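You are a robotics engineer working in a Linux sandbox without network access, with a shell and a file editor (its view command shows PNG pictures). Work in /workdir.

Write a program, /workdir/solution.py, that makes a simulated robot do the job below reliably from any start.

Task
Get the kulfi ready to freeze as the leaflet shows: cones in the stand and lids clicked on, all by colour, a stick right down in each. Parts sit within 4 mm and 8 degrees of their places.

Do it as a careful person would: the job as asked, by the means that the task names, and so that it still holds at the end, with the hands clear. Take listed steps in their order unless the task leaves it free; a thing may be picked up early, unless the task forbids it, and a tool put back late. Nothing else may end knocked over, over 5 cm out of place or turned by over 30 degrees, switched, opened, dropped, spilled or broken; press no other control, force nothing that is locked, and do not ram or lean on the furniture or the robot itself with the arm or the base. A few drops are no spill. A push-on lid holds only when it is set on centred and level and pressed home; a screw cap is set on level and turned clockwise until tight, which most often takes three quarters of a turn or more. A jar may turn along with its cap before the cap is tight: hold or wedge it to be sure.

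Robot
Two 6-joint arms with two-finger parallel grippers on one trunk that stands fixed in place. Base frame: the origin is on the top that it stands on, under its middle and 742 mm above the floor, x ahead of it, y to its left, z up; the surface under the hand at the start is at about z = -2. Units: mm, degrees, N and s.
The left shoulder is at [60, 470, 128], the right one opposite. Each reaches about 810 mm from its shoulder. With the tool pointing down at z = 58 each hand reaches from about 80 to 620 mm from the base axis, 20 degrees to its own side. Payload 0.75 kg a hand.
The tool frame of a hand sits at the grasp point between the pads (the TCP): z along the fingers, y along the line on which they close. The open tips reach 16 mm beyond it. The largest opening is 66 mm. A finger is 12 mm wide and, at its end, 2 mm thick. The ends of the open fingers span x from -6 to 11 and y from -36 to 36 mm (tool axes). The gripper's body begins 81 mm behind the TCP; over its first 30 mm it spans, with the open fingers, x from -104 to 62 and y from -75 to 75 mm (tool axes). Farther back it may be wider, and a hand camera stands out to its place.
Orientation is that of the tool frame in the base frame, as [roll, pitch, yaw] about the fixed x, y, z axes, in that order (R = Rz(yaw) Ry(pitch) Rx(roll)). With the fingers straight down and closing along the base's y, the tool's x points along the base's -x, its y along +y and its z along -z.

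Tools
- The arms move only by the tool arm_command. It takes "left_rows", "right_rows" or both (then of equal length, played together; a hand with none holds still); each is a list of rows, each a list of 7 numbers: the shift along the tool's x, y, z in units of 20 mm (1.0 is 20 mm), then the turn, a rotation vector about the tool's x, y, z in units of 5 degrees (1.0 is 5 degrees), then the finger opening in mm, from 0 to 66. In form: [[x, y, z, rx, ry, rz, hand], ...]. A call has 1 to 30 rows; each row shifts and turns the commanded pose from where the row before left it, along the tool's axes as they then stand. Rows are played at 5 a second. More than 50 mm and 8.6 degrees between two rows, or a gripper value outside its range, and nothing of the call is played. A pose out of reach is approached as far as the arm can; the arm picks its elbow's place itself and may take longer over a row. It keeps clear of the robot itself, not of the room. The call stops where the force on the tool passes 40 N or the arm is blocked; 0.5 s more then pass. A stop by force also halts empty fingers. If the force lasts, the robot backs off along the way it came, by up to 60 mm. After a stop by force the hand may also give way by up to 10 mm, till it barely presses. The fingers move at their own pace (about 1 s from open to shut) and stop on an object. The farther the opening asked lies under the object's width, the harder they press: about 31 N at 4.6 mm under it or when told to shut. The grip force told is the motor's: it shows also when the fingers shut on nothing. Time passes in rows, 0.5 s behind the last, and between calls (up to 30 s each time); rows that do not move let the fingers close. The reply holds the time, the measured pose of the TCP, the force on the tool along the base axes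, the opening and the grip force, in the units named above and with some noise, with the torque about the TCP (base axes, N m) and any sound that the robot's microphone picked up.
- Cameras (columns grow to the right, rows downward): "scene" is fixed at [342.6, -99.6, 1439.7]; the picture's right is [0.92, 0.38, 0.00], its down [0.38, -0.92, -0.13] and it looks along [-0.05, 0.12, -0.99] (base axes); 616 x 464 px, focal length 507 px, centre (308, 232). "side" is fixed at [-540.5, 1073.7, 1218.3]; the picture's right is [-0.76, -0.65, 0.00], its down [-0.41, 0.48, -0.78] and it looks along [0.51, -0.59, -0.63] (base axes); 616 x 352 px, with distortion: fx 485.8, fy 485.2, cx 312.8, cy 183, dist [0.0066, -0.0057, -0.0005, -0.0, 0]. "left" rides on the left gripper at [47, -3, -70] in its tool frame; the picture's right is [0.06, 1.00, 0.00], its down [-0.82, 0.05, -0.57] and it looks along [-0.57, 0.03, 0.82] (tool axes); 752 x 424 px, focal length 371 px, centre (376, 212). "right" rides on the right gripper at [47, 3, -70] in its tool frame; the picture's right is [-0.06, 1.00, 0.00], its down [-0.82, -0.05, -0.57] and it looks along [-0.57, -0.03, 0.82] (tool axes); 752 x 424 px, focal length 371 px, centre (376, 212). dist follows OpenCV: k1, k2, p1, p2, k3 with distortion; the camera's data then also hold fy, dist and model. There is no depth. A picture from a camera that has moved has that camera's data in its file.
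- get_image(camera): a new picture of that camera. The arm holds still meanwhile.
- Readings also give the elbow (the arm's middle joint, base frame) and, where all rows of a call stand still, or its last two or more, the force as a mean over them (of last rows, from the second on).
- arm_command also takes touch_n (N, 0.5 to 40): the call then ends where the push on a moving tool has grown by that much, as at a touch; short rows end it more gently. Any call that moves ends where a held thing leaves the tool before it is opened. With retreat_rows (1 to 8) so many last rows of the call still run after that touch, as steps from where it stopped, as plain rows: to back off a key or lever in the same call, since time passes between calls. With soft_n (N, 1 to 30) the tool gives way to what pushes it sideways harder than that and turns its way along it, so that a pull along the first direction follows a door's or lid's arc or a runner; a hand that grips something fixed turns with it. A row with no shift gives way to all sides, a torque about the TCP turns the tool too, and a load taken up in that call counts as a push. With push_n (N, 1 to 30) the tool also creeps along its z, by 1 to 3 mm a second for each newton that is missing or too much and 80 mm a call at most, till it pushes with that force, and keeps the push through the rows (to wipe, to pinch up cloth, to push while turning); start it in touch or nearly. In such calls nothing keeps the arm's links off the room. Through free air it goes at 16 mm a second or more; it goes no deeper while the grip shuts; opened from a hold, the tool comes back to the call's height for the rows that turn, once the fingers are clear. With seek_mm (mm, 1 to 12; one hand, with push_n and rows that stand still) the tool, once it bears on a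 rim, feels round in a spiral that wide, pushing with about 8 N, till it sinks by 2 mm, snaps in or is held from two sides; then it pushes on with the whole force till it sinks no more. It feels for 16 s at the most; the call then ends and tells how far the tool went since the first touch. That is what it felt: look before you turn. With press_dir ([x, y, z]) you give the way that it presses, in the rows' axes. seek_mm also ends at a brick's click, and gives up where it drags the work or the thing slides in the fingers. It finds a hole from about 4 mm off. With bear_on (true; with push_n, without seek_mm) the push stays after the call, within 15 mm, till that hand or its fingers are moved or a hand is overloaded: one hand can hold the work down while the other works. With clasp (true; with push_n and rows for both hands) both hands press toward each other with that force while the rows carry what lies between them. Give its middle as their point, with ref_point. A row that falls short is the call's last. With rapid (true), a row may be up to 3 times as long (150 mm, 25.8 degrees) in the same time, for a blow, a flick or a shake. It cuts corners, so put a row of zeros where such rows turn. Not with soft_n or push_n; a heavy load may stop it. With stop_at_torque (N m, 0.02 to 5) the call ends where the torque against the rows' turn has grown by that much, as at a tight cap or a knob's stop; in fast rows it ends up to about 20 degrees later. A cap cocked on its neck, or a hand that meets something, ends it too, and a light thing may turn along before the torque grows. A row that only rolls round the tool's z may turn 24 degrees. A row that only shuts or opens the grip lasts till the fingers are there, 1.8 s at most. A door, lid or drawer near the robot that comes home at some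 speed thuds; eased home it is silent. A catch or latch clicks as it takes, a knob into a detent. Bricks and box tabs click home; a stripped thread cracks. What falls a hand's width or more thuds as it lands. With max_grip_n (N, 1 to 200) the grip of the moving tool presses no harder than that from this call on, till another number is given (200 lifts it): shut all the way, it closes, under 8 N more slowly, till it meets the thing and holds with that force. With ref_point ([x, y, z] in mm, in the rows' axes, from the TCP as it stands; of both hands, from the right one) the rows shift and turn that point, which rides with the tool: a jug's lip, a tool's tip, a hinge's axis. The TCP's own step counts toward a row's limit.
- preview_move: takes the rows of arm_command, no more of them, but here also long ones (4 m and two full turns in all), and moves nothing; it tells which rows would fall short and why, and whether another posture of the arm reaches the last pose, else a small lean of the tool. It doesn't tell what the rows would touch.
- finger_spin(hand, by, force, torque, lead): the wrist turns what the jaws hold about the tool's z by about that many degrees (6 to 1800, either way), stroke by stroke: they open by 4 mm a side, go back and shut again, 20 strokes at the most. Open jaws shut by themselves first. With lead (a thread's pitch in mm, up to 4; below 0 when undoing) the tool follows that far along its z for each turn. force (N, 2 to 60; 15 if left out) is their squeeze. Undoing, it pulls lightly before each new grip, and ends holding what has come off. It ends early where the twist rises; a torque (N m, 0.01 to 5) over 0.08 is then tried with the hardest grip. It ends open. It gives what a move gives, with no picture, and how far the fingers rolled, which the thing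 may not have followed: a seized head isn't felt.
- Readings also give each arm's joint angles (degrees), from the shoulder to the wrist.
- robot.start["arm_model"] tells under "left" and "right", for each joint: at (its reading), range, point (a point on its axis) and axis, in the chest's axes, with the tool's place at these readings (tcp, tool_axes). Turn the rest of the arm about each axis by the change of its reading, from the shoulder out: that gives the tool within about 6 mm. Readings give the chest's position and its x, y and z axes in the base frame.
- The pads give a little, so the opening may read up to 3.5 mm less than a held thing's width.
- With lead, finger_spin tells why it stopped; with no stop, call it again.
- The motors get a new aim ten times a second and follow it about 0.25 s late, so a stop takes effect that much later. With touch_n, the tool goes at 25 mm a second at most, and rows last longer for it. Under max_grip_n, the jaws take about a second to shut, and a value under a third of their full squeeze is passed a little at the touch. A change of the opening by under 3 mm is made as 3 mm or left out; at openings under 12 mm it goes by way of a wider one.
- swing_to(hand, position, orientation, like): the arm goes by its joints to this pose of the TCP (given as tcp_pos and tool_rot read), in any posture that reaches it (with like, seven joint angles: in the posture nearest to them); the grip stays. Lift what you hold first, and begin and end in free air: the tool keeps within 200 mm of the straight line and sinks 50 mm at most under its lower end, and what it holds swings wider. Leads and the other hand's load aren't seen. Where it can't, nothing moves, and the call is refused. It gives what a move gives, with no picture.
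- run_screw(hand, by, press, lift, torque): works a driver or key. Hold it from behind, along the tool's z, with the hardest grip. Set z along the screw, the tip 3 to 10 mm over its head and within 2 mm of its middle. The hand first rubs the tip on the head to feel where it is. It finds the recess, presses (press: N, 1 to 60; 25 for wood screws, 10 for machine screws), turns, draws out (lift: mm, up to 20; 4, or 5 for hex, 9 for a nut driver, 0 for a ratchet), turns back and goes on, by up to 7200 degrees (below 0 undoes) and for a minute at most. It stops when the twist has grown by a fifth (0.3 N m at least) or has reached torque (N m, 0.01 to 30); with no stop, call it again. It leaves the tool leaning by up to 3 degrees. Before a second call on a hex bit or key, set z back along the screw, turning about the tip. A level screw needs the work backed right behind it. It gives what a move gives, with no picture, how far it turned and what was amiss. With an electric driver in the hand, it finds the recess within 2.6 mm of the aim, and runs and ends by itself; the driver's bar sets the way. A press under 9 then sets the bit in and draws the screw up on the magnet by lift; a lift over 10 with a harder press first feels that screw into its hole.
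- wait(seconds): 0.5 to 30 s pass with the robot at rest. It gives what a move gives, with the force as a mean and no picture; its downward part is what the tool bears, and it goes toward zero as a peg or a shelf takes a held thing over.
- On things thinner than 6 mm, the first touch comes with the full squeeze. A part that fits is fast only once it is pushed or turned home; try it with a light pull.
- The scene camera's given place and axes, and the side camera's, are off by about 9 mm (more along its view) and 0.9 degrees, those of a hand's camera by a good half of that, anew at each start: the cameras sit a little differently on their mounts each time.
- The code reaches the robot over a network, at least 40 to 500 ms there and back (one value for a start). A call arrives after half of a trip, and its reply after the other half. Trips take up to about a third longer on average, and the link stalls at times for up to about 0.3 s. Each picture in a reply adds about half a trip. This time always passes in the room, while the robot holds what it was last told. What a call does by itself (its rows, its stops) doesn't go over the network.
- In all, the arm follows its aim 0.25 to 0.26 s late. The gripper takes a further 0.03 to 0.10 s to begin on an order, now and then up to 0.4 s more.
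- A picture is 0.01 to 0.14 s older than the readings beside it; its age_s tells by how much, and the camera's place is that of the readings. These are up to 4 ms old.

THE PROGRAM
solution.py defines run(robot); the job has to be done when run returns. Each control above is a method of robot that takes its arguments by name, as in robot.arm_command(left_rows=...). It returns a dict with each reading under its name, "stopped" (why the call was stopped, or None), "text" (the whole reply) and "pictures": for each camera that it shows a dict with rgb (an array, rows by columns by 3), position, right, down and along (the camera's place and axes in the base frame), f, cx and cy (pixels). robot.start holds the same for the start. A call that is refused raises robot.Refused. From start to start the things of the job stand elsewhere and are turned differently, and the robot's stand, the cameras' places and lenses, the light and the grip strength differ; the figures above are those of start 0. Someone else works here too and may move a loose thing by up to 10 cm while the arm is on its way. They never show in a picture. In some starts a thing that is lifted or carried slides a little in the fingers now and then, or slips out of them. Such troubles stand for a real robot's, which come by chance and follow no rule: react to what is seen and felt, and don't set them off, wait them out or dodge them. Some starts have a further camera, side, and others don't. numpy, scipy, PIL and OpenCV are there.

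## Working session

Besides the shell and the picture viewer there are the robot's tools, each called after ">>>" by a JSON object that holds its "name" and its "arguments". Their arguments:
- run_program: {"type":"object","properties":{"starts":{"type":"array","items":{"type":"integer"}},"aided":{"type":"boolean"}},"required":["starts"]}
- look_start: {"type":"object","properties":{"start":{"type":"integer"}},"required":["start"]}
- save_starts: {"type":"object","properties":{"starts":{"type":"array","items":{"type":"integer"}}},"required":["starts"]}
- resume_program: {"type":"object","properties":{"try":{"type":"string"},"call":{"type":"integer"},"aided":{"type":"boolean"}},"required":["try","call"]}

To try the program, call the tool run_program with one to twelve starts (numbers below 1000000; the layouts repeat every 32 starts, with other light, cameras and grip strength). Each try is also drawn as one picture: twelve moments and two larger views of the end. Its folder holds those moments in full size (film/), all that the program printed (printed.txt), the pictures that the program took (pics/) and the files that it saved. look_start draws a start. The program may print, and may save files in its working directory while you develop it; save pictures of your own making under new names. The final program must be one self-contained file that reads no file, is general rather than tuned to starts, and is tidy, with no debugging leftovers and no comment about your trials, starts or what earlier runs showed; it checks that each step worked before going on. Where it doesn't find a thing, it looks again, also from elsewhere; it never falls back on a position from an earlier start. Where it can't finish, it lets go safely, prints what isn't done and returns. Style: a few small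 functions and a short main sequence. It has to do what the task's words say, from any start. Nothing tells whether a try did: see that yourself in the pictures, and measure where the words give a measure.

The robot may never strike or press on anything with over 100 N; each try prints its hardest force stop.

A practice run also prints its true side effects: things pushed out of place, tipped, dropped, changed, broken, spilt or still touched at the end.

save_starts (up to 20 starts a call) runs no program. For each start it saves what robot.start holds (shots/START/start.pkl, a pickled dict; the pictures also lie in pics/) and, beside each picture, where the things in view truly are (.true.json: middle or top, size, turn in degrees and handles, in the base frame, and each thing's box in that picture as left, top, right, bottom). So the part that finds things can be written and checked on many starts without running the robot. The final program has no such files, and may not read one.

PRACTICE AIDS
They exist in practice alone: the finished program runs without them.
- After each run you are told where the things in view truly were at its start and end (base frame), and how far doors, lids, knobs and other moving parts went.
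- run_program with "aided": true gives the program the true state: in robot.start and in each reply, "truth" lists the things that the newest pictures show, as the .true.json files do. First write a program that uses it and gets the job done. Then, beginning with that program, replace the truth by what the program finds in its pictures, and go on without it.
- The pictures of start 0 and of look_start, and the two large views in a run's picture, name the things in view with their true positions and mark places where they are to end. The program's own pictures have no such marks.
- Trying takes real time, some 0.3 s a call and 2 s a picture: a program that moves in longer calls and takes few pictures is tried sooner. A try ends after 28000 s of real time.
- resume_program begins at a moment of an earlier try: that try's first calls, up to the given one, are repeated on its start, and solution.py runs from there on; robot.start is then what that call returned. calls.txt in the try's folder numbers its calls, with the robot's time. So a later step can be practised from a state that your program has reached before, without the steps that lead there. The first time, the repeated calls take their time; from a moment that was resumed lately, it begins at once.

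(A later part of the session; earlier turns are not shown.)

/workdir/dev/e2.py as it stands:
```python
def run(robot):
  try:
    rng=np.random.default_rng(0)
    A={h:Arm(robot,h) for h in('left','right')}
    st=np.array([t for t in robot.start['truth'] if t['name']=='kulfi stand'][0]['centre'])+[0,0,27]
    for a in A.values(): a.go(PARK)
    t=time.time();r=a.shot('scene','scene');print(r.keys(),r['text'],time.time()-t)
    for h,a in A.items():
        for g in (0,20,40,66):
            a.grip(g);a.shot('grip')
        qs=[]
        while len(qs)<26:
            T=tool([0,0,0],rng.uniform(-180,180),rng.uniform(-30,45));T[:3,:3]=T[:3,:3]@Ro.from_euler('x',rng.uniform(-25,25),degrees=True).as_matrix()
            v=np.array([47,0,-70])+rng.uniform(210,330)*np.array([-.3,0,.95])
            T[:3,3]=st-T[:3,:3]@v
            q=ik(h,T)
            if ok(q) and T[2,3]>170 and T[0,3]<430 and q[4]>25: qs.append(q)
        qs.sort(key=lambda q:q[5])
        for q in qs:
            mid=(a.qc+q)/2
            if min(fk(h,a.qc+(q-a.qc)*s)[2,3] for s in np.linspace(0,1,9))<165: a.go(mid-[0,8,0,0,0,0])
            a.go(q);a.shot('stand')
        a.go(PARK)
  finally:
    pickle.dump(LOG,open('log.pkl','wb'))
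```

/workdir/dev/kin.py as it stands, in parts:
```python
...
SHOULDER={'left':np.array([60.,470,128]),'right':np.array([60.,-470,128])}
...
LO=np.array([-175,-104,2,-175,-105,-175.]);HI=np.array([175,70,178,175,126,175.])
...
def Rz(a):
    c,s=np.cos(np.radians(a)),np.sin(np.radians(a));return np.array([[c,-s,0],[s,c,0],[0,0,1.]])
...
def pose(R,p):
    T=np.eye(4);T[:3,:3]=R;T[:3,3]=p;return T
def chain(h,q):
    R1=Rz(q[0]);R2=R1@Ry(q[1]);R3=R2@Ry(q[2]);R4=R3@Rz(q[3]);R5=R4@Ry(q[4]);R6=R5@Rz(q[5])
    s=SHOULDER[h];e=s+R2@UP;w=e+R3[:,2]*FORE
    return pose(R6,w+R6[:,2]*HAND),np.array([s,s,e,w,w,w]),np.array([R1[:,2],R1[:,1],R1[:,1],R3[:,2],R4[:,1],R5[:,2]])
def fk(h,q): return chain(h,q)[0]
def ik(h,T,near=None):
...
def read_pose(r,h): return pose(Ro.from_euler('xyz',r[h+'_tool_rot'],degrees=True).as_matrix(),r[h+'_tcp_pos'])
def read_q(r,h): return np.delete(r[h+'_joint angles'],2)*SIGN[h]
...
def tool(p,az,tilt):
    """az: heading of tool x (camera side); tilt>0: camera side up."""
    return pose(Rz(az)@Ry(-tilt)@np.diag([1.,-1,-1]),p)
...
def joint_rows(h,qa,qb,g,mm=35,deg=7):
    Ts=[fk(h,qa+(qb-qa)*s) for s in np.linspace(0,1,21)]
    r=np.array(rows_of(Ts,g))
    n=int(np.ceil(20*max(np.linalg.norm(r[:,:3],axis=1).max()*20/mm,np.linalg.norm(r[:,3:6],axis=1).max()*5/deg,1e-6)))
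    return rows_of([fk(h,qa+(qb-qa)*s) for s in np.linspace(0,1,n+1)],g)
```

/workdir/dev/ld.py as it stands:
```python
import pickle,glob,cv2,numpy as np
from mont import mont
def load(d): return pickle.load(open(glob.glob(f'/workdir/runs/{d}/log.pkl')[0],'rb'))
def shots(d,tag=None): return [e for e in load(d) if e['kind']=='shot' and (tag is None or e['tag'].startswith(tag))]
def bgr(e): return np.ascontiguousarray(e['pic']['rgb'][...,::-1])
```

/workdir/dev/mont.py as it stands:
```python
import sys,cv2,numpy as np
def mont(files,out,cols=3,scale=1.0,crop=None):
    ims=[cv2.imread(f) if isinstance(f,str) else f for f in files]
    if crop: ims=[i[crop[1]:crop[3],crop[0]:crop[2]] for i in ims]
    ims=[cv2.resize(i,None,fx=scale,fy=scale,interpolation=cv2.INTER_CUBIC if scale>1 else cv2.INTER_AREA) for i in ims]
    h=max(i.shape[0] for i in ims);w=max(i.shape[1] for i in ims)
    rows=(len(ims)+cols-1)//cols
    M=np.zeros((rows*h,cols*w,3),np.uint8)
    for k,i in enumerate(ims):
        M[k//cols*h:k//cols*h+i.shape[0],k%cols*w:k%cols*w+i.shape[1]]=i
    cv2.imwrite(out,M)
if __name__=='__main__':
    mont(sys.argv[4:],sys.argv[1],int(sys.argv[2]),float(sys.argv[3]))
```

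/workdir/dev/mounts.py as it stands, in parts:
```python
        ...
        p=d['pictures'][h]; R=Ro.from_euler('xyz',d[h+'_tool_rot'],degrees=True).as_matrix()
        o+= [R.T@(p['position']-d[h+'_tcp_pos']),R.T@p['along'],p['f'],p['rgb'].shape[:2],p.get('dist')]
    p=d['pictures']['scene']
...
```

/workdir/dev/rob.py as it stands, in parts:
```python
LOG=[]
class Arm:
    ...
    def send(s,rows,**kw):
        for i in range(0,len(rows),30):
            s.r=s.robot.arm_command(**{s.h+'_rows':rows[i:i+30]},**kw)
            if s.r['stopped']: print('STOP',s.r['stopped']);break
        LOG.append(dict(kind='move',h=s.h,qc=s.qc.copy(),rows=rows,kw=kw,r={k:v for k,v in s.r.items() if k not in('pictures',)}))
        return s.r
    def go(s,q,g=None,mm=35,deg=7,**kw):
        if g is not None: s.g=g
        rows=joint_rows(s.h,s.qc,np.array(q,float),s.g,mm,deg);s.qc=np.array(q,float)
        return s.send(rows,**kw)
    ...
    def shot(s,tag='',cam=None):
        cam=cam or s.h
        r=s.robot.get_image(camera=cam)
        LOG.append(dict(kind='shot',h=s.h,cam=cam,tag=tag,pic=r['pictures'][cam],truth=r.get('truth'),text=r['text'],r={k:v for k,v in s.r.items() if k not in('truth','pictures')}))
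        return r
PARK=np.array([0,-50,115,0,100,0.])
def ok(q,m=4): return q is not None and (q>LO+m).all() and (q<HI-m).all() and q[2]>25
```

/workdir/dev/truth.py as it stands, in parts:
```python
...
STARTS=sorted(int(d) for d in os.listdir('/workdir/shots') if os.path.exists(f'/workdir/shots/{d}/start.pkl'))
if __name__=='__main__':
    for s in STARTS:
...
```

View /workdir/pics/m1.png

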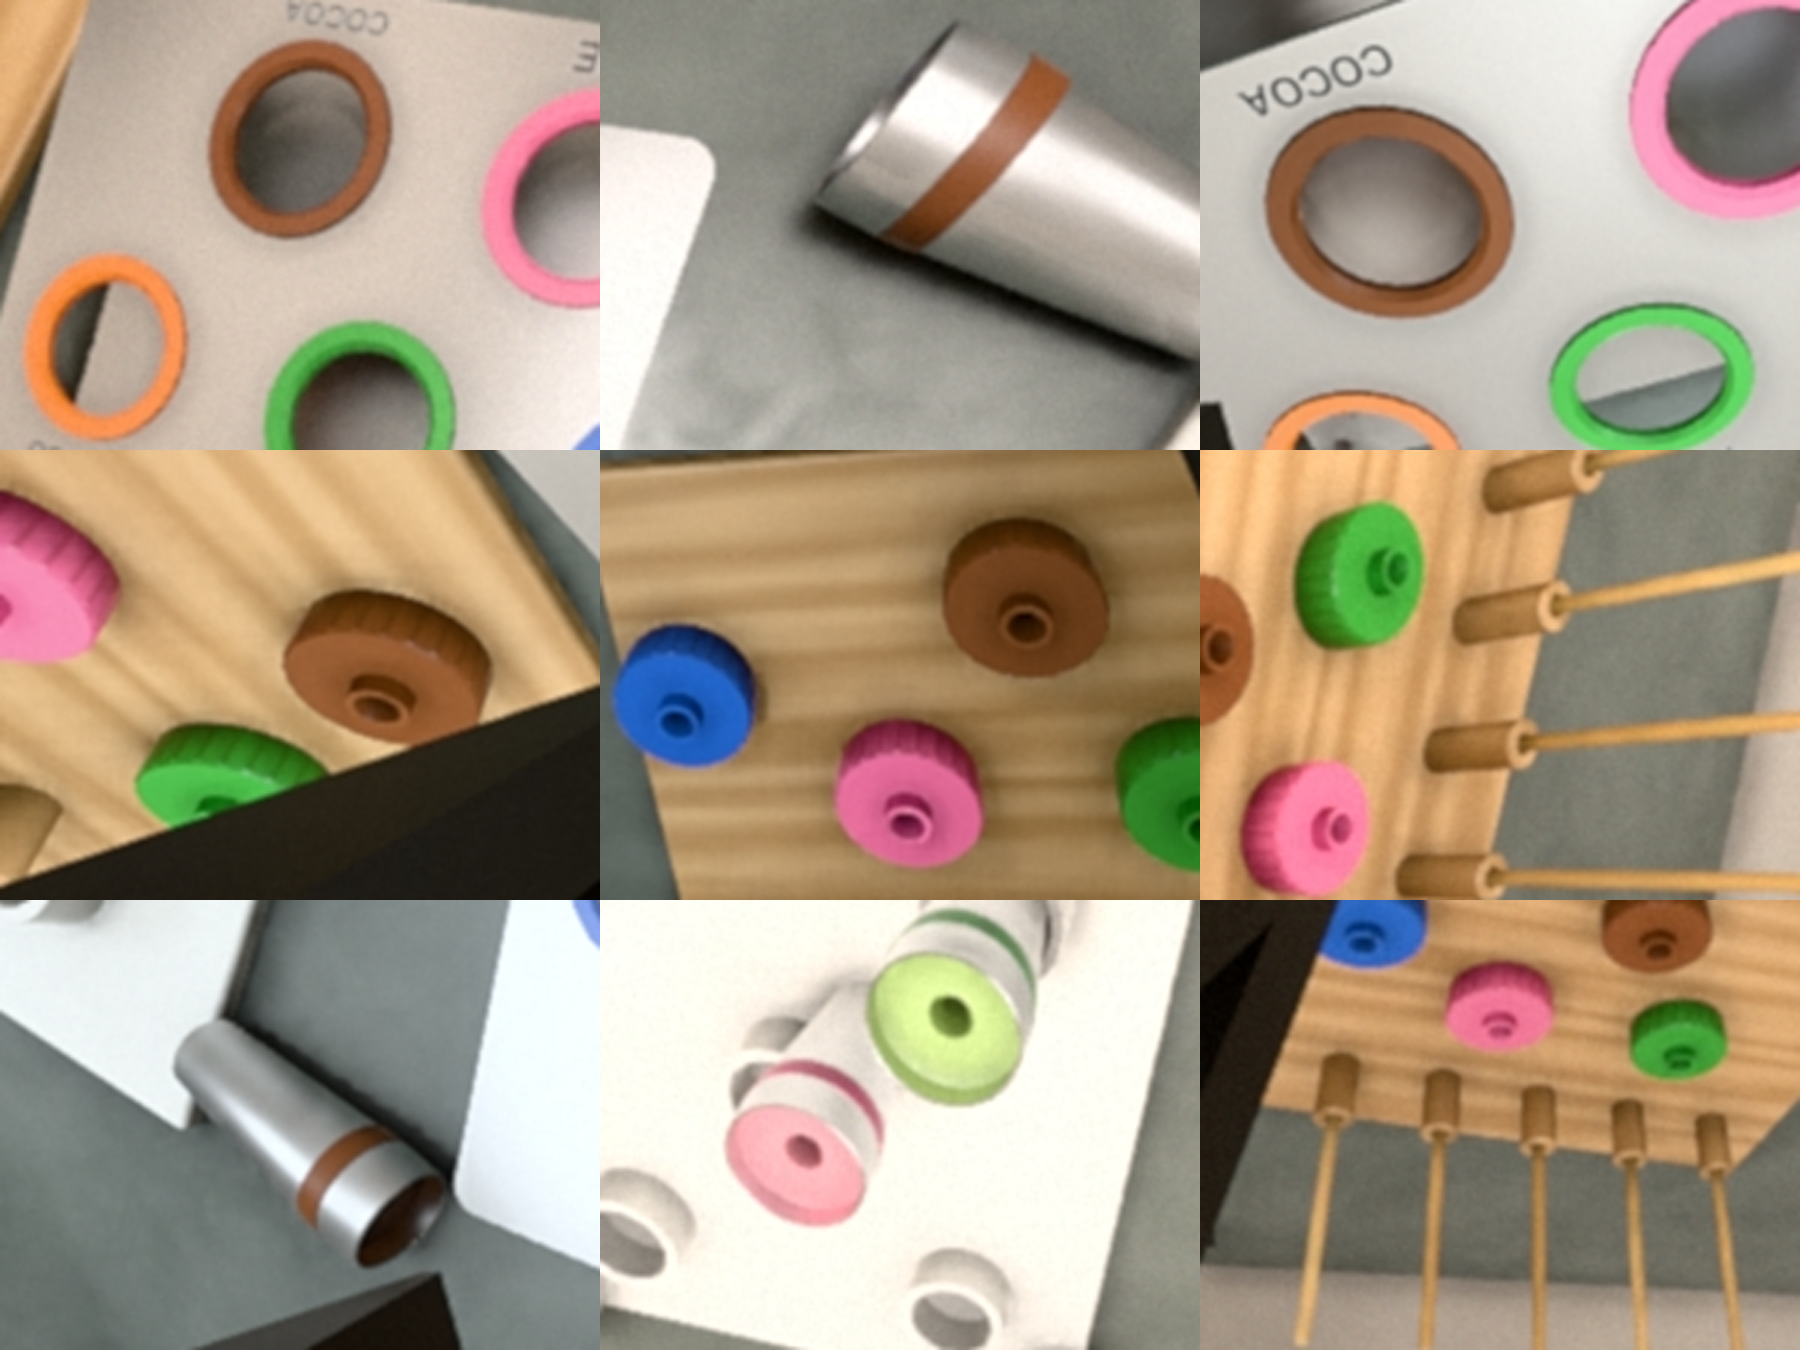

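```bash
cd /workdir/dev; cat > vis0.py <<'E'
from kin import *
from ld import *
from scipy.optimize import least_squares
from scipy.ndimage import map_coordinates
def camT(p):
    U,_,V=np.linalg.svd(np.c_[p['right'],p['down'],p['along']]);return pose(U@V,p['position'])
def proj(T,p,P):
    c=(P-T[:3,3])@T[:3,:3];return c[...,:2]/c[...,2:]*p['f']+[p['cx']-.5,p['cy']-.5]
def ray(T,p,u): 
    u=np.asarray(u,float);return np.concatenate([(u-[p['cx']-.5,p['cy']-.5])/p['f'],np.ones(u.shape[:-1]+(1,))],-1)@T[:3,:3].T
def onz(T,p,u,z):
    d=ray(T,p,u);return T[:3,3]+d*((z-T[2,3])/d[...,2:])
def ex(x): return pose(Ro.from_rotvec(x[3:],degrees=True).as_matrix(),x[:3])
def lg(T): return np.r_[T[:3,3],Ro.from_matrix(T[:3,:3]).as_rotvec(degrees=True)]
def rings(rgb):
    f=cv2.GaussianBlur(rgb,(0,0),.8).astype(np.float32);mx=f.max(2);s=(mx-f.min(2))/(mx+25)
    out=[]
    for th in (.3,.2,.4,.14):
        cs,hi=cv2.findContours((s>th).astype(np.uint8),cv2.RETR_CCOMP,cv2.CHAIN_APPROX_NONE)
        for c,h in zip(cs,hi[0]):
            if h[3]>=0 or h[2]<0 or len(c)<70: continue
            e=cv2.fitEllipse(c);d=(c[:,0]-e[0])@Rz(e[2])[:2,:2]/(np.array(e[1])/2)
            if np.abs(np.linalg.norm(d,axis=1)-1).max()>.07: continue
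            m=np.zeros(s.shape,np.uint8);cv2.drawContours(m,[c],0,1,-1);fill=(s[m>0]>th).mean()
            if not .25<fill<.7 or any(np.hypot(*np.subtract(e[0],o[0][0]))<10 for o in out): continue
            out.append((e,np.median(f[(m>0)&(s>th)],0),c[:,0]))
    return out
if __name__=='__main__':
    for d in ['006_start0','006_start3']:
      for e in shots(d,'stand'):
        p=e['pic'];R=rings(p['rgb'])
        if len(R)==5:
            st=[t for t in e['truth'] if t['name']=='kulfi stand'][0]
            T=camT(p);P=np.array([onz(T,p,r[0][0],st['foot_top_z'][1]) for r in R])
            P=((P-st['centre'])@Rz(st['yaw']))[:,:2];o=np.argsort(P[:,0])
            print(e['h'],P.mean(0).round(),(P[o]-P.mean(0)).round().ravel(),np.mean([np.linalg.norm(onz(T,p,r[2],st['foot_top_z'][1])-onz(T,p,r[0][0],st['foot_top_z'][1]),axis=1).mean() for r in R]).round(1))
E
python3 vis0.py
```

```text
left [-33.  25.] [-70.  30. -38. -34.   3.  24.  32. -38.  73.  18.] 22.4
left [-31.  27.] [-71.  32. -39. -34.   3.  24.  33. -40.  74.  17.] 23.0
left [-23.  26.] [-72.  32. -38. -34.   3.  24.  33. -39.  74.  17.] 22.7
left [-32.   5.] [-64.  32. -38. -31.   4.  23.  29. -38.  69.  14.] 21.8
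left [-33.  23.] [-69.  32. -38. -33.   3.  24.  31. -40.  72.  17.] 22.7
left [-8. 56.] [-82.  42. -43. -40.   3.  30.  38. -49.  84.  18.] 28.0
left [-37.   7.] [-64.  31. -38. -31.   4.  23.  29. -38.  69.  15.] 21.8
left [-26.  19.] [-67.  31. -38. -32.   4.  23.  30. -38.  71.  16.] 22.0
left [ 5. 35.] [-76.  43. -43. -39.   5.  29.  33. -49.  80.  15.] 27.4
left [-1. 42.] [-79.  38. -42. -39.   3.  28.  37. -46.  81.  19.] 26.8
left [-15.  19.] [-68.  36. -40. -35.   5.  25.  30. -42.  73.  16.] 24.1
right [ 2. 15.] [-80.  26. -39. -43.  -1.  28.  40. -41.  81.  30.] 26.4
right [ 5. 16.] [-80.  26. -41. -42.   0.  28.  39. -41.  82.  29.] 26.2
right [ 9. 12.] [-78.  25. -39. -40.  -0.  26.  39. -39.  79.  28.] 24.8
right [ 7. 22.] [-82.  28. -42. -43.   1.  28.  40. -42.  84.  29.] 26.9
left [-12.   2.] [-76.  31. -40. -37.   2.  26.  36. -42.  77.  21.] 24.3
right [16.  2.] [-72.  27. -39. -35.   1.  24.  36. -38.  74.  21.] 22.8
right [-75.  83.] [-268.  319.   12.  -48.   47. -110.   86.  -49.  123. -112.] 23.2
right [15.  7.] [-73.  25. -39. -36.   0.  25.  37. -37.  75.  24.] 22.9
```

```bash
cd /workdir/dev; cat > pnp0.py <<'E'
from vis0 import *
import sys
NAMES=['blue','pink','green','brown','orange']
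def holes(s=75,d=64): return np.array([[-s,d/2,0],[-s/2,-d/2,0],[0,d/2,0],[s/2,-d/2,0],[s,d/2,0]])
def hue(c): return np.degrees(np.arctan2(np.sqrt(3)*(c[1]-c[2]),2*c[0]-c[1]-c[2]))
HUE=np.array([-138,-22,122,21,26.])
def chroma(rgb,h):
    a=np.radians(h);return rgb.astype(np.float32)@np.float32([np.cos(a),np.cos(a-2.094),np.cos(a+2.094)])
ang=np.linspace(0,2*np.pi,60,endpoint=False);CIR=np.c_[np.cos(ang),np.sin(ang),0*ang]
def model(T,s=75,d=64,R=23.5,th=2):
    P=holes(s,d)[:,None]+R*CIR
    near=((T[:3,3]-P)*CIR).sum(-1)>0
    P[...,2]-=th*near
    return P
def edges(p,T,L):
    U=proj(T,p,model(T));tg=np.roll(U,-1,1)-np.roll(U,1,1);N=np.stack([tg[...,1],-tg[...,0]],-1);N/=np.linalg.norm(N,axis=-1,keepdims=True)
    N*=np.sign((N*(U-U.mean(1,keepdims=True))).sum(-1,keepdims=True))
    t=np.arange(-L,L+.1,.5);E=np.zeros_like(U);W=np.zeros(U.shape[:2],bool)
    gray=p['rgb'].max(2).astype(np.float32)
    for k in range(5):
        ch=cv2.GaussianBlur(chroma(p['rgb'],HUE[k]),(0,0),.8)
        S=U[k][:,None]+N[k][:,None]*t[:,None]
        v=map_coordinates(ch,[S[...,1],S[...,0]],order=1,cval=np.nan);g=v[:,:-2]-v[:,2:]
        good=np.isfinite(g).all(1);g=np.nan_to_num(g);i=g[:,1:-1].argmax(1)+1;r=np.arange(len(g))
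        a,b,c=g[r,i-1],g[r,i],g[r,i+1];o=t[i+1]+.25*(a-c)/np.minimum(a-2*b+c,-1e-6)
        E[k]=U[k]+N[k]*np.clip(o,-L,L)[:,None]
        O=E[k]+4*N[k]
        W[k]=good&(b>6)&(b>=a)&(b>=c)&(map_coordinates(gray,[O[:,1],O[:,0]],order=1)>70)
    return E,N,W
def pnp(e):
    p=e['pic'];st=[t for t in e['truth'] if t['name']=='kulfi stand']
    if not st: return
    st=st[0];S=pose(Rz(st['yaw']),[*st['centre'][:2],st['foot_top_z'][1]])
    T0=np.linalg.inv(S)@camT(p);obs=[]
    for el,col,c in rings(p['rgb']):
        d=np.linalg.norm(onz(T0,p,el[0],0)-holes(),axis=1);dh=np.abs(hue(col)-HUE)
        if dh[3]<15: dh[3 if col[0]>215 else 4]=99
        k=np.argmin(d+1000*(dh>18))
        if d[k]<90 and dh[k]<18: obs.append((k,c[::4]))
    if len({k for k,c in obs})<2: return
    f=lambda x:np.concatenate([np.linalg.norm(onz(T0@ex(x),p,c,-1)-holes()[k],axis=1)-23.5 for k,c in obs]+[x/[30,30,30,4,4,4]])
    T=T0@ex(least_squares(f,np.zeros(6)).x)
    for L in (7,4,3):
        E,N,W=edges(p,T,L);M=model(T)
        if W.sum()<130: return
        r=least_squares(lambda x:((proj(T@ex(x),p,M)-E)*N).sum(-1)[W],np.zeros(6),loss='soft_l1',f_scale=.3);T=T@ex(r.x)
    return dict(T=T,S=S,E=E,N=N,W=W,res=np.median(np.abs(r.fun)),e=e,H=r.jac.T@r.jac)
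if __name__=='__main__':
    out={}
    for d in sys.argv[1:]:
        out[d]=[]
        for e in shots(d,'stand'):
            o=pnp(e)
            if o and o['res']<.6:
                out[d].append(o)
                if d==sys.argv[1]:
                    Tt=o['S']@o['T'];Tn=camT(e['pic'])
                    print(e['h'],read_q(e['r'],e['h']).round(),o['W'].sum(),round(o['res'],2),(Tt[:3,3]-Tn[:3,3]).round(1),lg(Tt@np.linalg.inv(Tn))[3:].round(1))
        print(d,len(out[d]))
    O=sum(out.values(),[])[::3]
    def f(x):
        return np.concatenate([((proj(o['T']@ex(x[4+6*i:10+6*i]),dict(o['e']['pic'],f=x[3]),model(o['T'],75,*x[:3]))-o['E'])*o['N']).sum(-1)[o['W']] for i,o in enumerate(O)])
    r=least_squares(f,np.r_[64,23.5,2,370.8,np.zeros(6*len(O))],loss='soft_l1',f_scale=.3,max_nfev=15);print(r.x[:4],np.median(np.abs(r.fun)))
    for v in out.values():
        for o in v: o['e']['pic'].pop('rgb')
    pickle.dump(out,open('pnp.pkl','wb'))
E
time python3 pnp0.py 006_start0 006_start3 006_start5
```

```text
left [ -46.   29.   39.  -23.   99. -156.] 287 0.46 [10.1 -4.6 -0.4] [-4.6  4.4  3.9]
left [ -44.   20.   58.  -28.   90. -118.] 299 0.41 [ 9.4 -5.3  5.4] [-4.7  4.8  4.6]
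left [ -52.    8.   74.  -18.   78. -105.] 296 0.48 [ -6.9 -14.7   7.6] [-3.9  2.9  4.7]
left [ -49.   30.   51.  -23.   93. -100.] 292 0.6 [ 8.  -7.1  6.3] [-3.9  5.5  5.1]
left [-42.   1. 105. -44.  53. -92.] 281 0.53 [ 9.6 -5.2 10.4] [-4.4  4.   6.4]
left [-48.   1.  85. -25.  72. -91.] 299 0.46 [ -3.8 -11.2   8. ] [-4.6  3.4  4.9]
left [-81.  18.  68.  21.  85. -90.] 292 0.47 [-14.5  -8.8 -11.8] [-4.2  3.2  3.5]
left [-35.   0. 101. -46.  64. -81.] 284 0.5 [ 7.5 -5.2  9.2] [-4.4  3.8  6.1]
left [-41.  23.  70. -36.  82. -73.] 275 0.55 [ 2.8 -3.7  7.6] [-4.3  4.3  5.7]
left [-33.  34.  42. -43. 109. -59.] 274 0.39 [-4.8  2.1  1.2] [-4.3  3.5  4.5]
left [-38.  31.  55. -37.  98. -51.] 271 0.56 [-2.8 -1.5  5.1] [-4.   3.8  5.1]
left [-75.  12.  90.  22.  63. -40.] 297 0.52 [-14.3  -2.3 -10.4] [-4.7  3.6  4.5]
left [-79.  24.  56.  22.  98. -28.] 294 0.54 [-13.2   0.8 -16.2] [-4.2  2.5  3. ]
left [-60.  -5. 100.  -4.  61. -13.] 297 0.41 [-12.8  -5.9  -5.9] [-4.8  3.4  4.9]
left [-56.   0. 104. -13.  47.   5.] 232 0.35 [-10.4  -2.1  -5. ] [-4.9  3.3  5.8]
left [-68.  13.  66.  10.  91.  13.] 243 0.37 [ -6.5   4.6 -10. ] [-4.6  3.8  3.2]
left [-51.  33.  48. -15.  98.  20.] 214 0.45 [-10.5   4.   -2.6] [-3.2  2.3  4.8]
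left [-49.   8.  77. -11.  82.  53.] 224 0.36 [-3.2  1.4 -8.5] [-4.5  3.   4.5]
left [-36.  24.  68. -31.  88.  69.] 216 0.3 [-2.7  3.5 -7.2] [-3.6  2.5  5.4]
left [-67.  17.  70.  13.  79.  92.] 210 0.54 [10.9  1.9 -6.7] [-4.3  4.9  3.4]
left [-73.   2.  95.  25.  58. 100.] 219 0.55 [ 9.7 -0.  -3.5] [-4.6  5.3  3.3]
left [-69.   8.  97.  19.  48. 124.] 192 0.52 [18.9  0.7 -0.1] [-5.   7.4  4.4]
left [-60.  -6. 105.  -1.  43. 164.] 254 0.5 [ 9.3 -0.3  3.2] [-6.   4.4  4.6]
right [  47.   46.   28.   19.  107. -136.] 208 0.43 [-0.4  4.8 -8.8] [ 1.7  1.9 -0.1]
right [  78.   36.   48.  -28.   95. -134.] 195 0.42 [ -2.4  -5.7 -11.2] [2.4 1.  0.4]
right [  68.   -0.   99.  -18.   54. -111.] 211 0.45 [-6.2 10.4 -6.5] [-0.4  0.2 -0.5]
right [ 60.   8.  92.  -4.  59. -68.] 211 0.41 [-4.9  8.2 -7.2] [ 1.2  0.2 -1.1]
right [ 57.  -2.  93.   2.  70. -36.] 249 0.3 [-2.8 11.1 -8.3] [ 1.5  0.3 -0.8]
right [ 79.  11.  90. -28.  66.  63.] 285 0.44 [  4.    1.3 -11.2] [ 1.1  0.9 -0.2]
right [ 80.  24.  63. -22.  89.  87.] 285 0.58 [  3.1  -3.8 -13.6] [1.4 0.6 0.5]
right [57.  2. 88. 12. 67. 94.] 281 0.59 [ -5.1   1.8 -12.4] [ 2.  -1.  -0.9]
right [42. 18. 72. 31. 81. 95.] 228 0.43 [ 20.4  -5.5 -10.1] [ 3.3  4.6 -1. ]
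right [ 49.  16.  67.  21.  84. 100.] 137 0.58 [-61.9 113.2 -35.4] [ -3.  -14.8 -59.5]
right [ 87.  32.  52. -30.  97. 117.] 300 0.48 [  3.1  -6.  -14.9] [0.9 0.9 0.8]
right [ 42.   7. 101.  41.  53. 127.] 205 0.4 [ 7.8  5.3 -3.6] [ 0.2  1.8 -1.5]
right [ 59.  -3. 109.   6.  36. 160.] 180 0.51 [ 0.2 12.9 -1.6] [-1.7  0.5 -1.3]
006_start0 36
006_start3 20
006_start5 28
[ 62.65  24.12   1.16 369.95] 0.18811663945871643
real	0m18.048s
user	0m20.206s
sys	0m0.607s
```

```bash
cd /workdir/dev; sed -i 's/def holes(s=75,d=64)/def holes(s=75,d=62.6)/; s/def model(T,s=75,d=64,R=23.5,th=2)/def model(T,s=75,d=62.6,R=24.1,th=1.2)/; s/o\[.res.\]<.6/o["res"]<.35/' pnp0.py; python3 pnp0.py 006_start0 006_start3 006_start5 | grep -v '^left\|^right'
cat > cal0.py <<'E'
from vis0 import *
D=pickle.load(open('pnp.pkl','rb'))
def grav(h,q):
    T,P,A=chain(h,q)
    pts=[((P[1]+P[2])/2,.8,1),((P[2]+P[3])/2,.8,2),(P[3]+90*T[:3,2]-10*T[:3,0],.8,5)]
    t=np.zeros(6)
    for c,m,j in pts:
        t[:j+1]+=(A[:j+1]*np.cross((c-P[:j+1])/1000,[0,0,-9.81*m])).sum(1)
    return t
BL=dict(cam=6,off=6,bp=3,br=3,sag=4,gain=6,scale=1,lash=6)
def unpack(x,names):
    d={k:np.zeros(n) for k,n in BL.items()};i=0
    for k in names: d[k]=x[i:i+BL[k]];i+=BL[k]
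    return d
def fit(O,h,names,show=False):
    Q=[ik(h,read_pose(o['e']['r'],h)) for o in O];G=[grav(h,q) for q in Q]
    X=ex(np.mean([lg(np.linalg.inv(read_pose(o['e']['r'],h))@camT(o['e']['pic'])) for o in O],0))
    from a1 import tau
    Sg=[np.sign(tau(o['e']['r'],h,200)-[0,.4,0,0,0,0]) for o in O]
    def res(x):
        d=unpack(x,names);out=[]
        for o,q,g,sg in zip(O,Q,G,Sg):
            B=pose(np.eye(3),SHOULDER[h])
            T=B@ex(np.r_[d['bp'],d['br']])@np.linalg.inv(B)@fk(h,q+d['off']+np.r_[0,d['sag'],0]*g+d['gain']*q/100+d['lash']*sg)@X@ex(d['cam'])
            Tt=o['T'].copy();Tt[:3,3]*=1+d['scale'][0]/100
            out.append(lg(np.linalg.inv(o['S']@Tt)@T))
        return np.array(out)
    Ws=[np.linalg.cholesky(np.linalg.inv(np.linalg.inv(o['H'])*1.0+np.diag([.3,.3,.3,.05,.05,.05])**2)).T for o in O]
    r=least_squares(lambda x:np.r_[np.concatenate([W@e for W,e in zip(Ws,res(x))]),x/15],np.zeros(sum(BL[k] for k in names)),loss='soft_l1')
    e=res(r.x);tg=np.array([(ex(v)@np.linalg.inv(o['T']))[:3,3]-np.linalg.inv(o['T'])[:3,3] for v,o in zip(e,O)])
    print(' ',h,len(O),names,round(r.cost),e.std(0),'at stand',tg.std(0))
    if show: print('     ',{k:v for k,v in unpack(r.x,names).items() if k in names})
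if __name__=='__main__':
  for d,OO in D.items():
    print(d)
    for h in('left','right'):
        O=[o for o in OO if o['e']['h']==h]
        fit(O,h,['cam','off','scale'])
        fit(O,h,['cam','off','sag','scale'])
        fit(O,h,['cam','off','bp','sag','scale'],1)
        fit(O,h,['cam','off','bp','br','sag','scale'])
        fit(O,h,['cam','off','bp','sag','gain','scale'])
        fit(O,h,['cam','off','bp','sag','lash','scale'])
E
python3 cal0.py | sed 's/array//g'
```

```text
006_start0 45
006_start3 33
006_start5 44
[ 62.5   24.15   1.11 370.8 ] 0.2009910596895028
006_start0
  left 26 ['cam', 'off', 'scale'] 196 [3.39 3.54 1.39 0.63 0.57 0.28] at stand [1.28 1.37 1.14]
  left 26 ['cam', 'off', 'sag', 'scale'] 136 [2.46 3.03 0.98 0.6  0.44 0.26] at stand [0.84 0.74 0.65]
  left 26 ['cam', 'off', 'bp', 'sag', 'scale'] 58 [1.14 1.32 0.68 0.27 0.22 0.14] at stand [0.52 0.57 0.52]
      {'cam': ([ 0.11, -8.03, -7.36,  0.1 ,  0.9 , -1.41]), 'off': ([ 1.56,  0.3 ,  0.45, -4.37, -2.6 , -1.57]), 'bp': ([-11.03,   3.56,  -0.49]), 'sag': ([-0.01, -0.28, -0.23,  0.5 ]), 'scale': ([3.22])}
  left 26 ['cam', 'off', 'bp', 'br', 'sag', 'scale'] 56 [1.21 1.07 0.7  0.24 0.23 0.13] at stand [0.52 0.54 0.53]
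  left 26 ['cam', 'off', 'bp', 'sag', 'gain', 'scale'] 52 [1.15 1.29 0.63 0.25 0.22 0.13] at stand [0.52 0.49 0.48]
  left 26 ['cam', 'off', 'bp', 'sag', 'lash', 'scale'] 53 [1.14 1.29 0.63 0.27 0.22 0.13] at stand [0.5  0.53 0.48]
  right 19 ['cam', 'off', 'scale'] 64 [1.08 1.97 0.87 0.43 0.23 0.18] at stand [0.57 0.49 0.65]
  right 19 ['cam', 'off', 'sag', 'scale'] 48 [1.05 1.78 0.68 0.4  0.23 0.16] at stand [0.37 0.43 0.5 ]
  right 19 ['cam', 'off', 'bp', 'sag', 'scale'] 35 [0.74 1.47 0.5  0.32 0.14 0.11] at stand [0.27 0.42 0.45]
      {'cam': ([-1.72,  0.96,  1.55, -0.08, -0.08,  0.24]), 'off': ([-1.12,  0.82,  0.3 ,  2.24, -1.42, -1.15]), 'bp': ([-6.03, -1.33,  2.51]), 'sag': ([-0.03, -0.09, -0.7 , -0.18]), 'scale': ([3.05])}
  right 19 ['cam', 'off', 'bp', 'br', 'sag', 'scale'] 23 [0.57 0.92 0.42 0.2  0.13 0.09] at stand [0.17 0.35 0.4 ]
  right 19 ['cam', 'off', 'bp', 'sag', 'gain', 'scale'] 33 [0.8  1.49 0.48 0.32 0.15 0.11] at stand [0.23 0.41 0.45]
  right 19 ['cam', 'off', 'bp', 'sag', 'lash', 'scale'] 30 [0.74 1.44 0.51 0.33 0.15 0.09] at stand [0.29 0.31 0.4 ]
006_start3
  left 17 ['cam', 'off', 'scale'] 38 [1.01 1.27 0.55 0.31 0.21 0.16] at stand [0.29 0.39 0.44]
  left 17 ['cam', 'off', 'sag', 'scale'] 25 [0.67 1.21 0.59 0.27 0.13 0.11] at stand [0.24 0.36 0.48]
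  left 17 ['cam', 'off', 'bp', 'sag', 'scale'] 23 [0.71 0.98 0.54 0.22 0.15 0.1 ] at stand [0.23 0.38 0.48]
      {'cam': ([-1.71, -0.09,  8.3 ,  0.14,  0.13, -0.13]), 'off': ([ 1.05, -0.24,  1.88, -2.59, -1.24, -1.58]), 'bp': ([-0.8 , -0.73, -2.46]), 'sag': ([-0.01, -0.34, -1.  , -0.38]), 'scale': ([3.38])}
  left 17 ['cam', 'off', 'bp', 'br', 'sag', 'scale'] 23 [0.7  0.99 0.54 0.22 0.15 0.1 ] at stand [0.23 0.38 0.48]
  left 17 ['cam', 'off', 'bp', 'sag', 'gain', 'scale'] 20 [0.74 0.92 0.5  0.21 0.16 0.1 ] at stand [0.15 0.37 0.46]
  left 17 ['cam', 'off', 'bp', 'sag', 'lash', 'scale'] 20 [0.66 1.03 0.54 0.22 0.14 0.08] at stand [0.24 0.38 0.43]
  right 16 ['cam', 'off', 'scale'] 77 [2.72 5.8  0.95 1.03 0.48 0.34] at stand [0.73 0.73 1.46]
  right 16 ['cam', 'off', 'sag', 'scale'] 61 [2.36 5.55 0.65 0.98 0.42 0.33] at stand [0.54 0.7  1.34]
  right 16 ['cam', 'off', 'bp', 'sag', 'scale'] 43 [2.17 5.05 0.65 0.89 0.42 0.3 ] at stand [0.35 0.59 1.35]
      {'cam': ([-2.2 , -0.32, -9.56,  0.7 , -0.5 ,  0.16]), 'off': ([ 0.49,  0.44,  0.26, -1.25, -2.2 , -1.49]), 'bp': ([-7.04, -1.84,  0.36]), 'sag': ([-0.01, -0.2 , -0.29,  0.21]), 'scale': ([3.17])}
  right 16 ['cam', 'off', 'bp', 'br', 'sag', 'scale'] 43 [2.27 5.03 0.67 0.89 0.42 0.3 ] at stand [0.36 0.58 1.33]
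  right 16 ['cam', 'off', 'bp', 'sag', 'gain', 'scale'] 42 [2.21 5.07 0.65 0.89 0.42 0.29] at stand [0.32 0.61 1.35]
  right 16 ['cam', 'off', 'bp', 'sag', 'lash', 'scale'] 33 [2.2  5.08 0.58 0.91 0.4  0.29] at stand [0.23 0.52 1.28]
006_start5
  left 24 ['cam', 'off', 'scale'] 107 [2.78 1.55 0.79 0.34 0.51 0.24] at stand [0.7  0.79 0.84]
  left 24 ['cam', 'off', 'sag', 'scale'] 73 [1.77 1.25 0.8  0.26 0.33 0.15] at stand [0.56 0.69 0.7 ]
  left 24 ['cam', 'off', 'bp', 'sag', 'scale'] 57 [1.4  1.25 0.7  0.24 0.26 0.13] at stand [0.45 0.7  0.63]
      {'cam': ([-1.77,  5.14, -4.37, -0.18, -0.34,  0.34]), 'off': ([-0.04, -0.02,  0.44,  0.04,  1.16, -0.98]), 'bp': ([ 4.01, -3.29, -0.61]), 'sag': ([-0.01, -0.04, -0.44, -0.4 ]), 'scale': ([3.38])}
  left 24 ['cam', 'off', 'bp', 'br', 'sag', 'scale'] 54 [1.39 1.01 0.59 0.18 0.26 0.13] at stand [0.4  0.72 0.6 ]
  left 24 ['cam', 'off', 'bp', 'sag', 'gain', 'scale'] 53 [1.44 1.23 0.64 0.23 0.26 0.13] at stand [0.43 0.65 0.58]
  left 24 ['cam', 'off', 'bp', 'sag', 'lash', 'scale'] 44 [1.42 1.21 0.64 0.24 0.28 0.12] at stand [0.35 0.49 0.6 ]
  right 20 ['cam', 'off', 'scale'] 76 [2.02 1.82 0.69 0.38 0.43 0.28] at stand [0.38 0.51 0.41]
  right 20 ['cam', 'off', 'sag', 'scale'] 74 [1.94 1.82 0.69 0.4  0.42 0.26] at stand [0.38 0.48 0.47]
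  right 20 ['cam', 'off', 'bp', 'sag', 'scale'] 57 [1.28 1.5  0.66 0.34 0.25 0.21] at stand [0.39 0.49 0.44]
      {'cam': ([ 1.78, -1.27, -0.55,  0.35, -0.45,  0.75]), 'off': ([ 0.97, -0.09,  1.04, -0.67,  1.12,  2.34]), 'bp': ([ 8.21, -5.41,  0.71]), 'sag': ([-0.04, -0.25, -0.09,  0.35]), 'scale': ([3.44])}
  right 20 ['cam', 'off', 'bp', 'br', 'sag', 'scale'] 41 [0.58 1.18 0.38 0.29 0.12 0.14] at stand [0.35 0.4  0.44]
  right 20 ['cam', 'off', 'bp', 'sag', 'gain', 'scale'] 53 [1.24 1.49 0.71 0.33 0.24 0.19] at stand [0.38 0.43 0.47]
  right 20 ['cam', 'off', 'bp', 'sag', 'lash', 'scale'] 48 [1.4  1.59 0.64 0.35 0.25 0.19] at stand [0.42 0.41 0.37]
```

```bash
cd /workdir; cat > dev/e3.py <<'E'
def viewq(h,P,dist,az,tilt,lean=20):
    T=tool([0,0,0],az,tilt);a=np.radians(lean)
    T[:3,3]=P-T[:3,:3]@(np.array([47,0,-70])+dist*np.array([-np.sin(a),0,np.cos(a)]))
    return ik(h,T)
def safe_go(a,q,z=190):
    h=a.h
    def up(q):
        q=q.copy()
        while fk(h,q)[2,3]<z: q+=[0,-2,0,0,2*np.cos(np.radians(q[3])),0]
        return np.clip(q,LO+3,HI-3)
    qa,qb=up(a.qc),up(q);rows=[];q0=a.qc
    for w in (qa,up((qa+qb)/2),qb,q):
        rows+=joint_rows(h,q0,w,a.g);q0=w
    a.qc=q.copy();a.send(rows+[[0,0,0,0,0,0,a.g]])
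def run(robot):
  try:
    rng=np.random.default_rng(int(robot.start['left_tcp_pos'][0]*10))
    A={h:Arm(robot,h) for h in('left','right')}
    for h,a in A.items():
        a.qc=ik(h,tool(a.T[:3,3]+[0,0,6],180,0));a.go(PARK)
    tr={(t['name'],tuple(t['centre'])):t for t in a.shot('scene','scene')['truth']+robot.start['truth']}.values()
    st=np.array([t for t in tr if t['name']=='kulfi stand'][0]['centre'])+[0,0,27]
    for h,a in A.items():
        s=1 if h=='left' else -1
        back=lambda P:np.degrees(np.arctan2(*(SHOULDER[h]-P)[1::-1]))
        for P in ([400,380],[230,340],[180,180],[420,180],[320,0]):
            P=np.array([P[0],P[1]*s,20.]);q=viewq(h,P,380,back(P),8,25)
            if ok(q): safe_go(a,q);a.shot('survey')
            else: print('no',P,q)
        qs=[]
        for az in np.linspace(-165,165,12):
          for _ in range(300):
            T=tool([0,0,0],back(st)+az+rng.uniform(-15,15),rng.uniform(-30,45));T[:3,:3]=T[:3,:3]@Ro.from_euler('x',rng.uniform(-25,25),degrees=True).as_matrix()
            v=np.array([47,0,-70])+rng.uniform(210,330)*np.array([-.38,0,.92])
            T[:3,3]=st-T[:3,:3]@v
            q=ik(h,T)
            if ok(q) and T[2,3]>170 and T[0,3]<430 and q[4]>25: qs.append(q);break
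        for q in qs: safe_go(a,q,170);a.shot('stand')
        n=0
        for t in tr:
            kind=t['name'].split()[-1]
            if kind not in (('cone',) if h=='left' else ('lid','stick')): continue
            n+=1
            if n>8: break
            for _ in range(100):
                P=np.array(t['centre']);P[2]=t['foot_top_z'][1]+rng.uniform(55,80) if kind!='lid' else rng.uniform(100,115)
                q=ik(h,tool(P,back(P)+rng.uniform(-120,120),rng.uniform(-15,25) if kind!='lid' else rng.uniform(-8,5)))
                if ok(q): safe_go(a,q);a.shot('near '+t['name']);break
        safe_go(a,PARK)
  finally:
    pickle.dump(LOG,open('log.pkl','wb'))
E
cat dev/kin.py dev/rob.py dev/e3.py > solution.py
```

```text
(no output)
```

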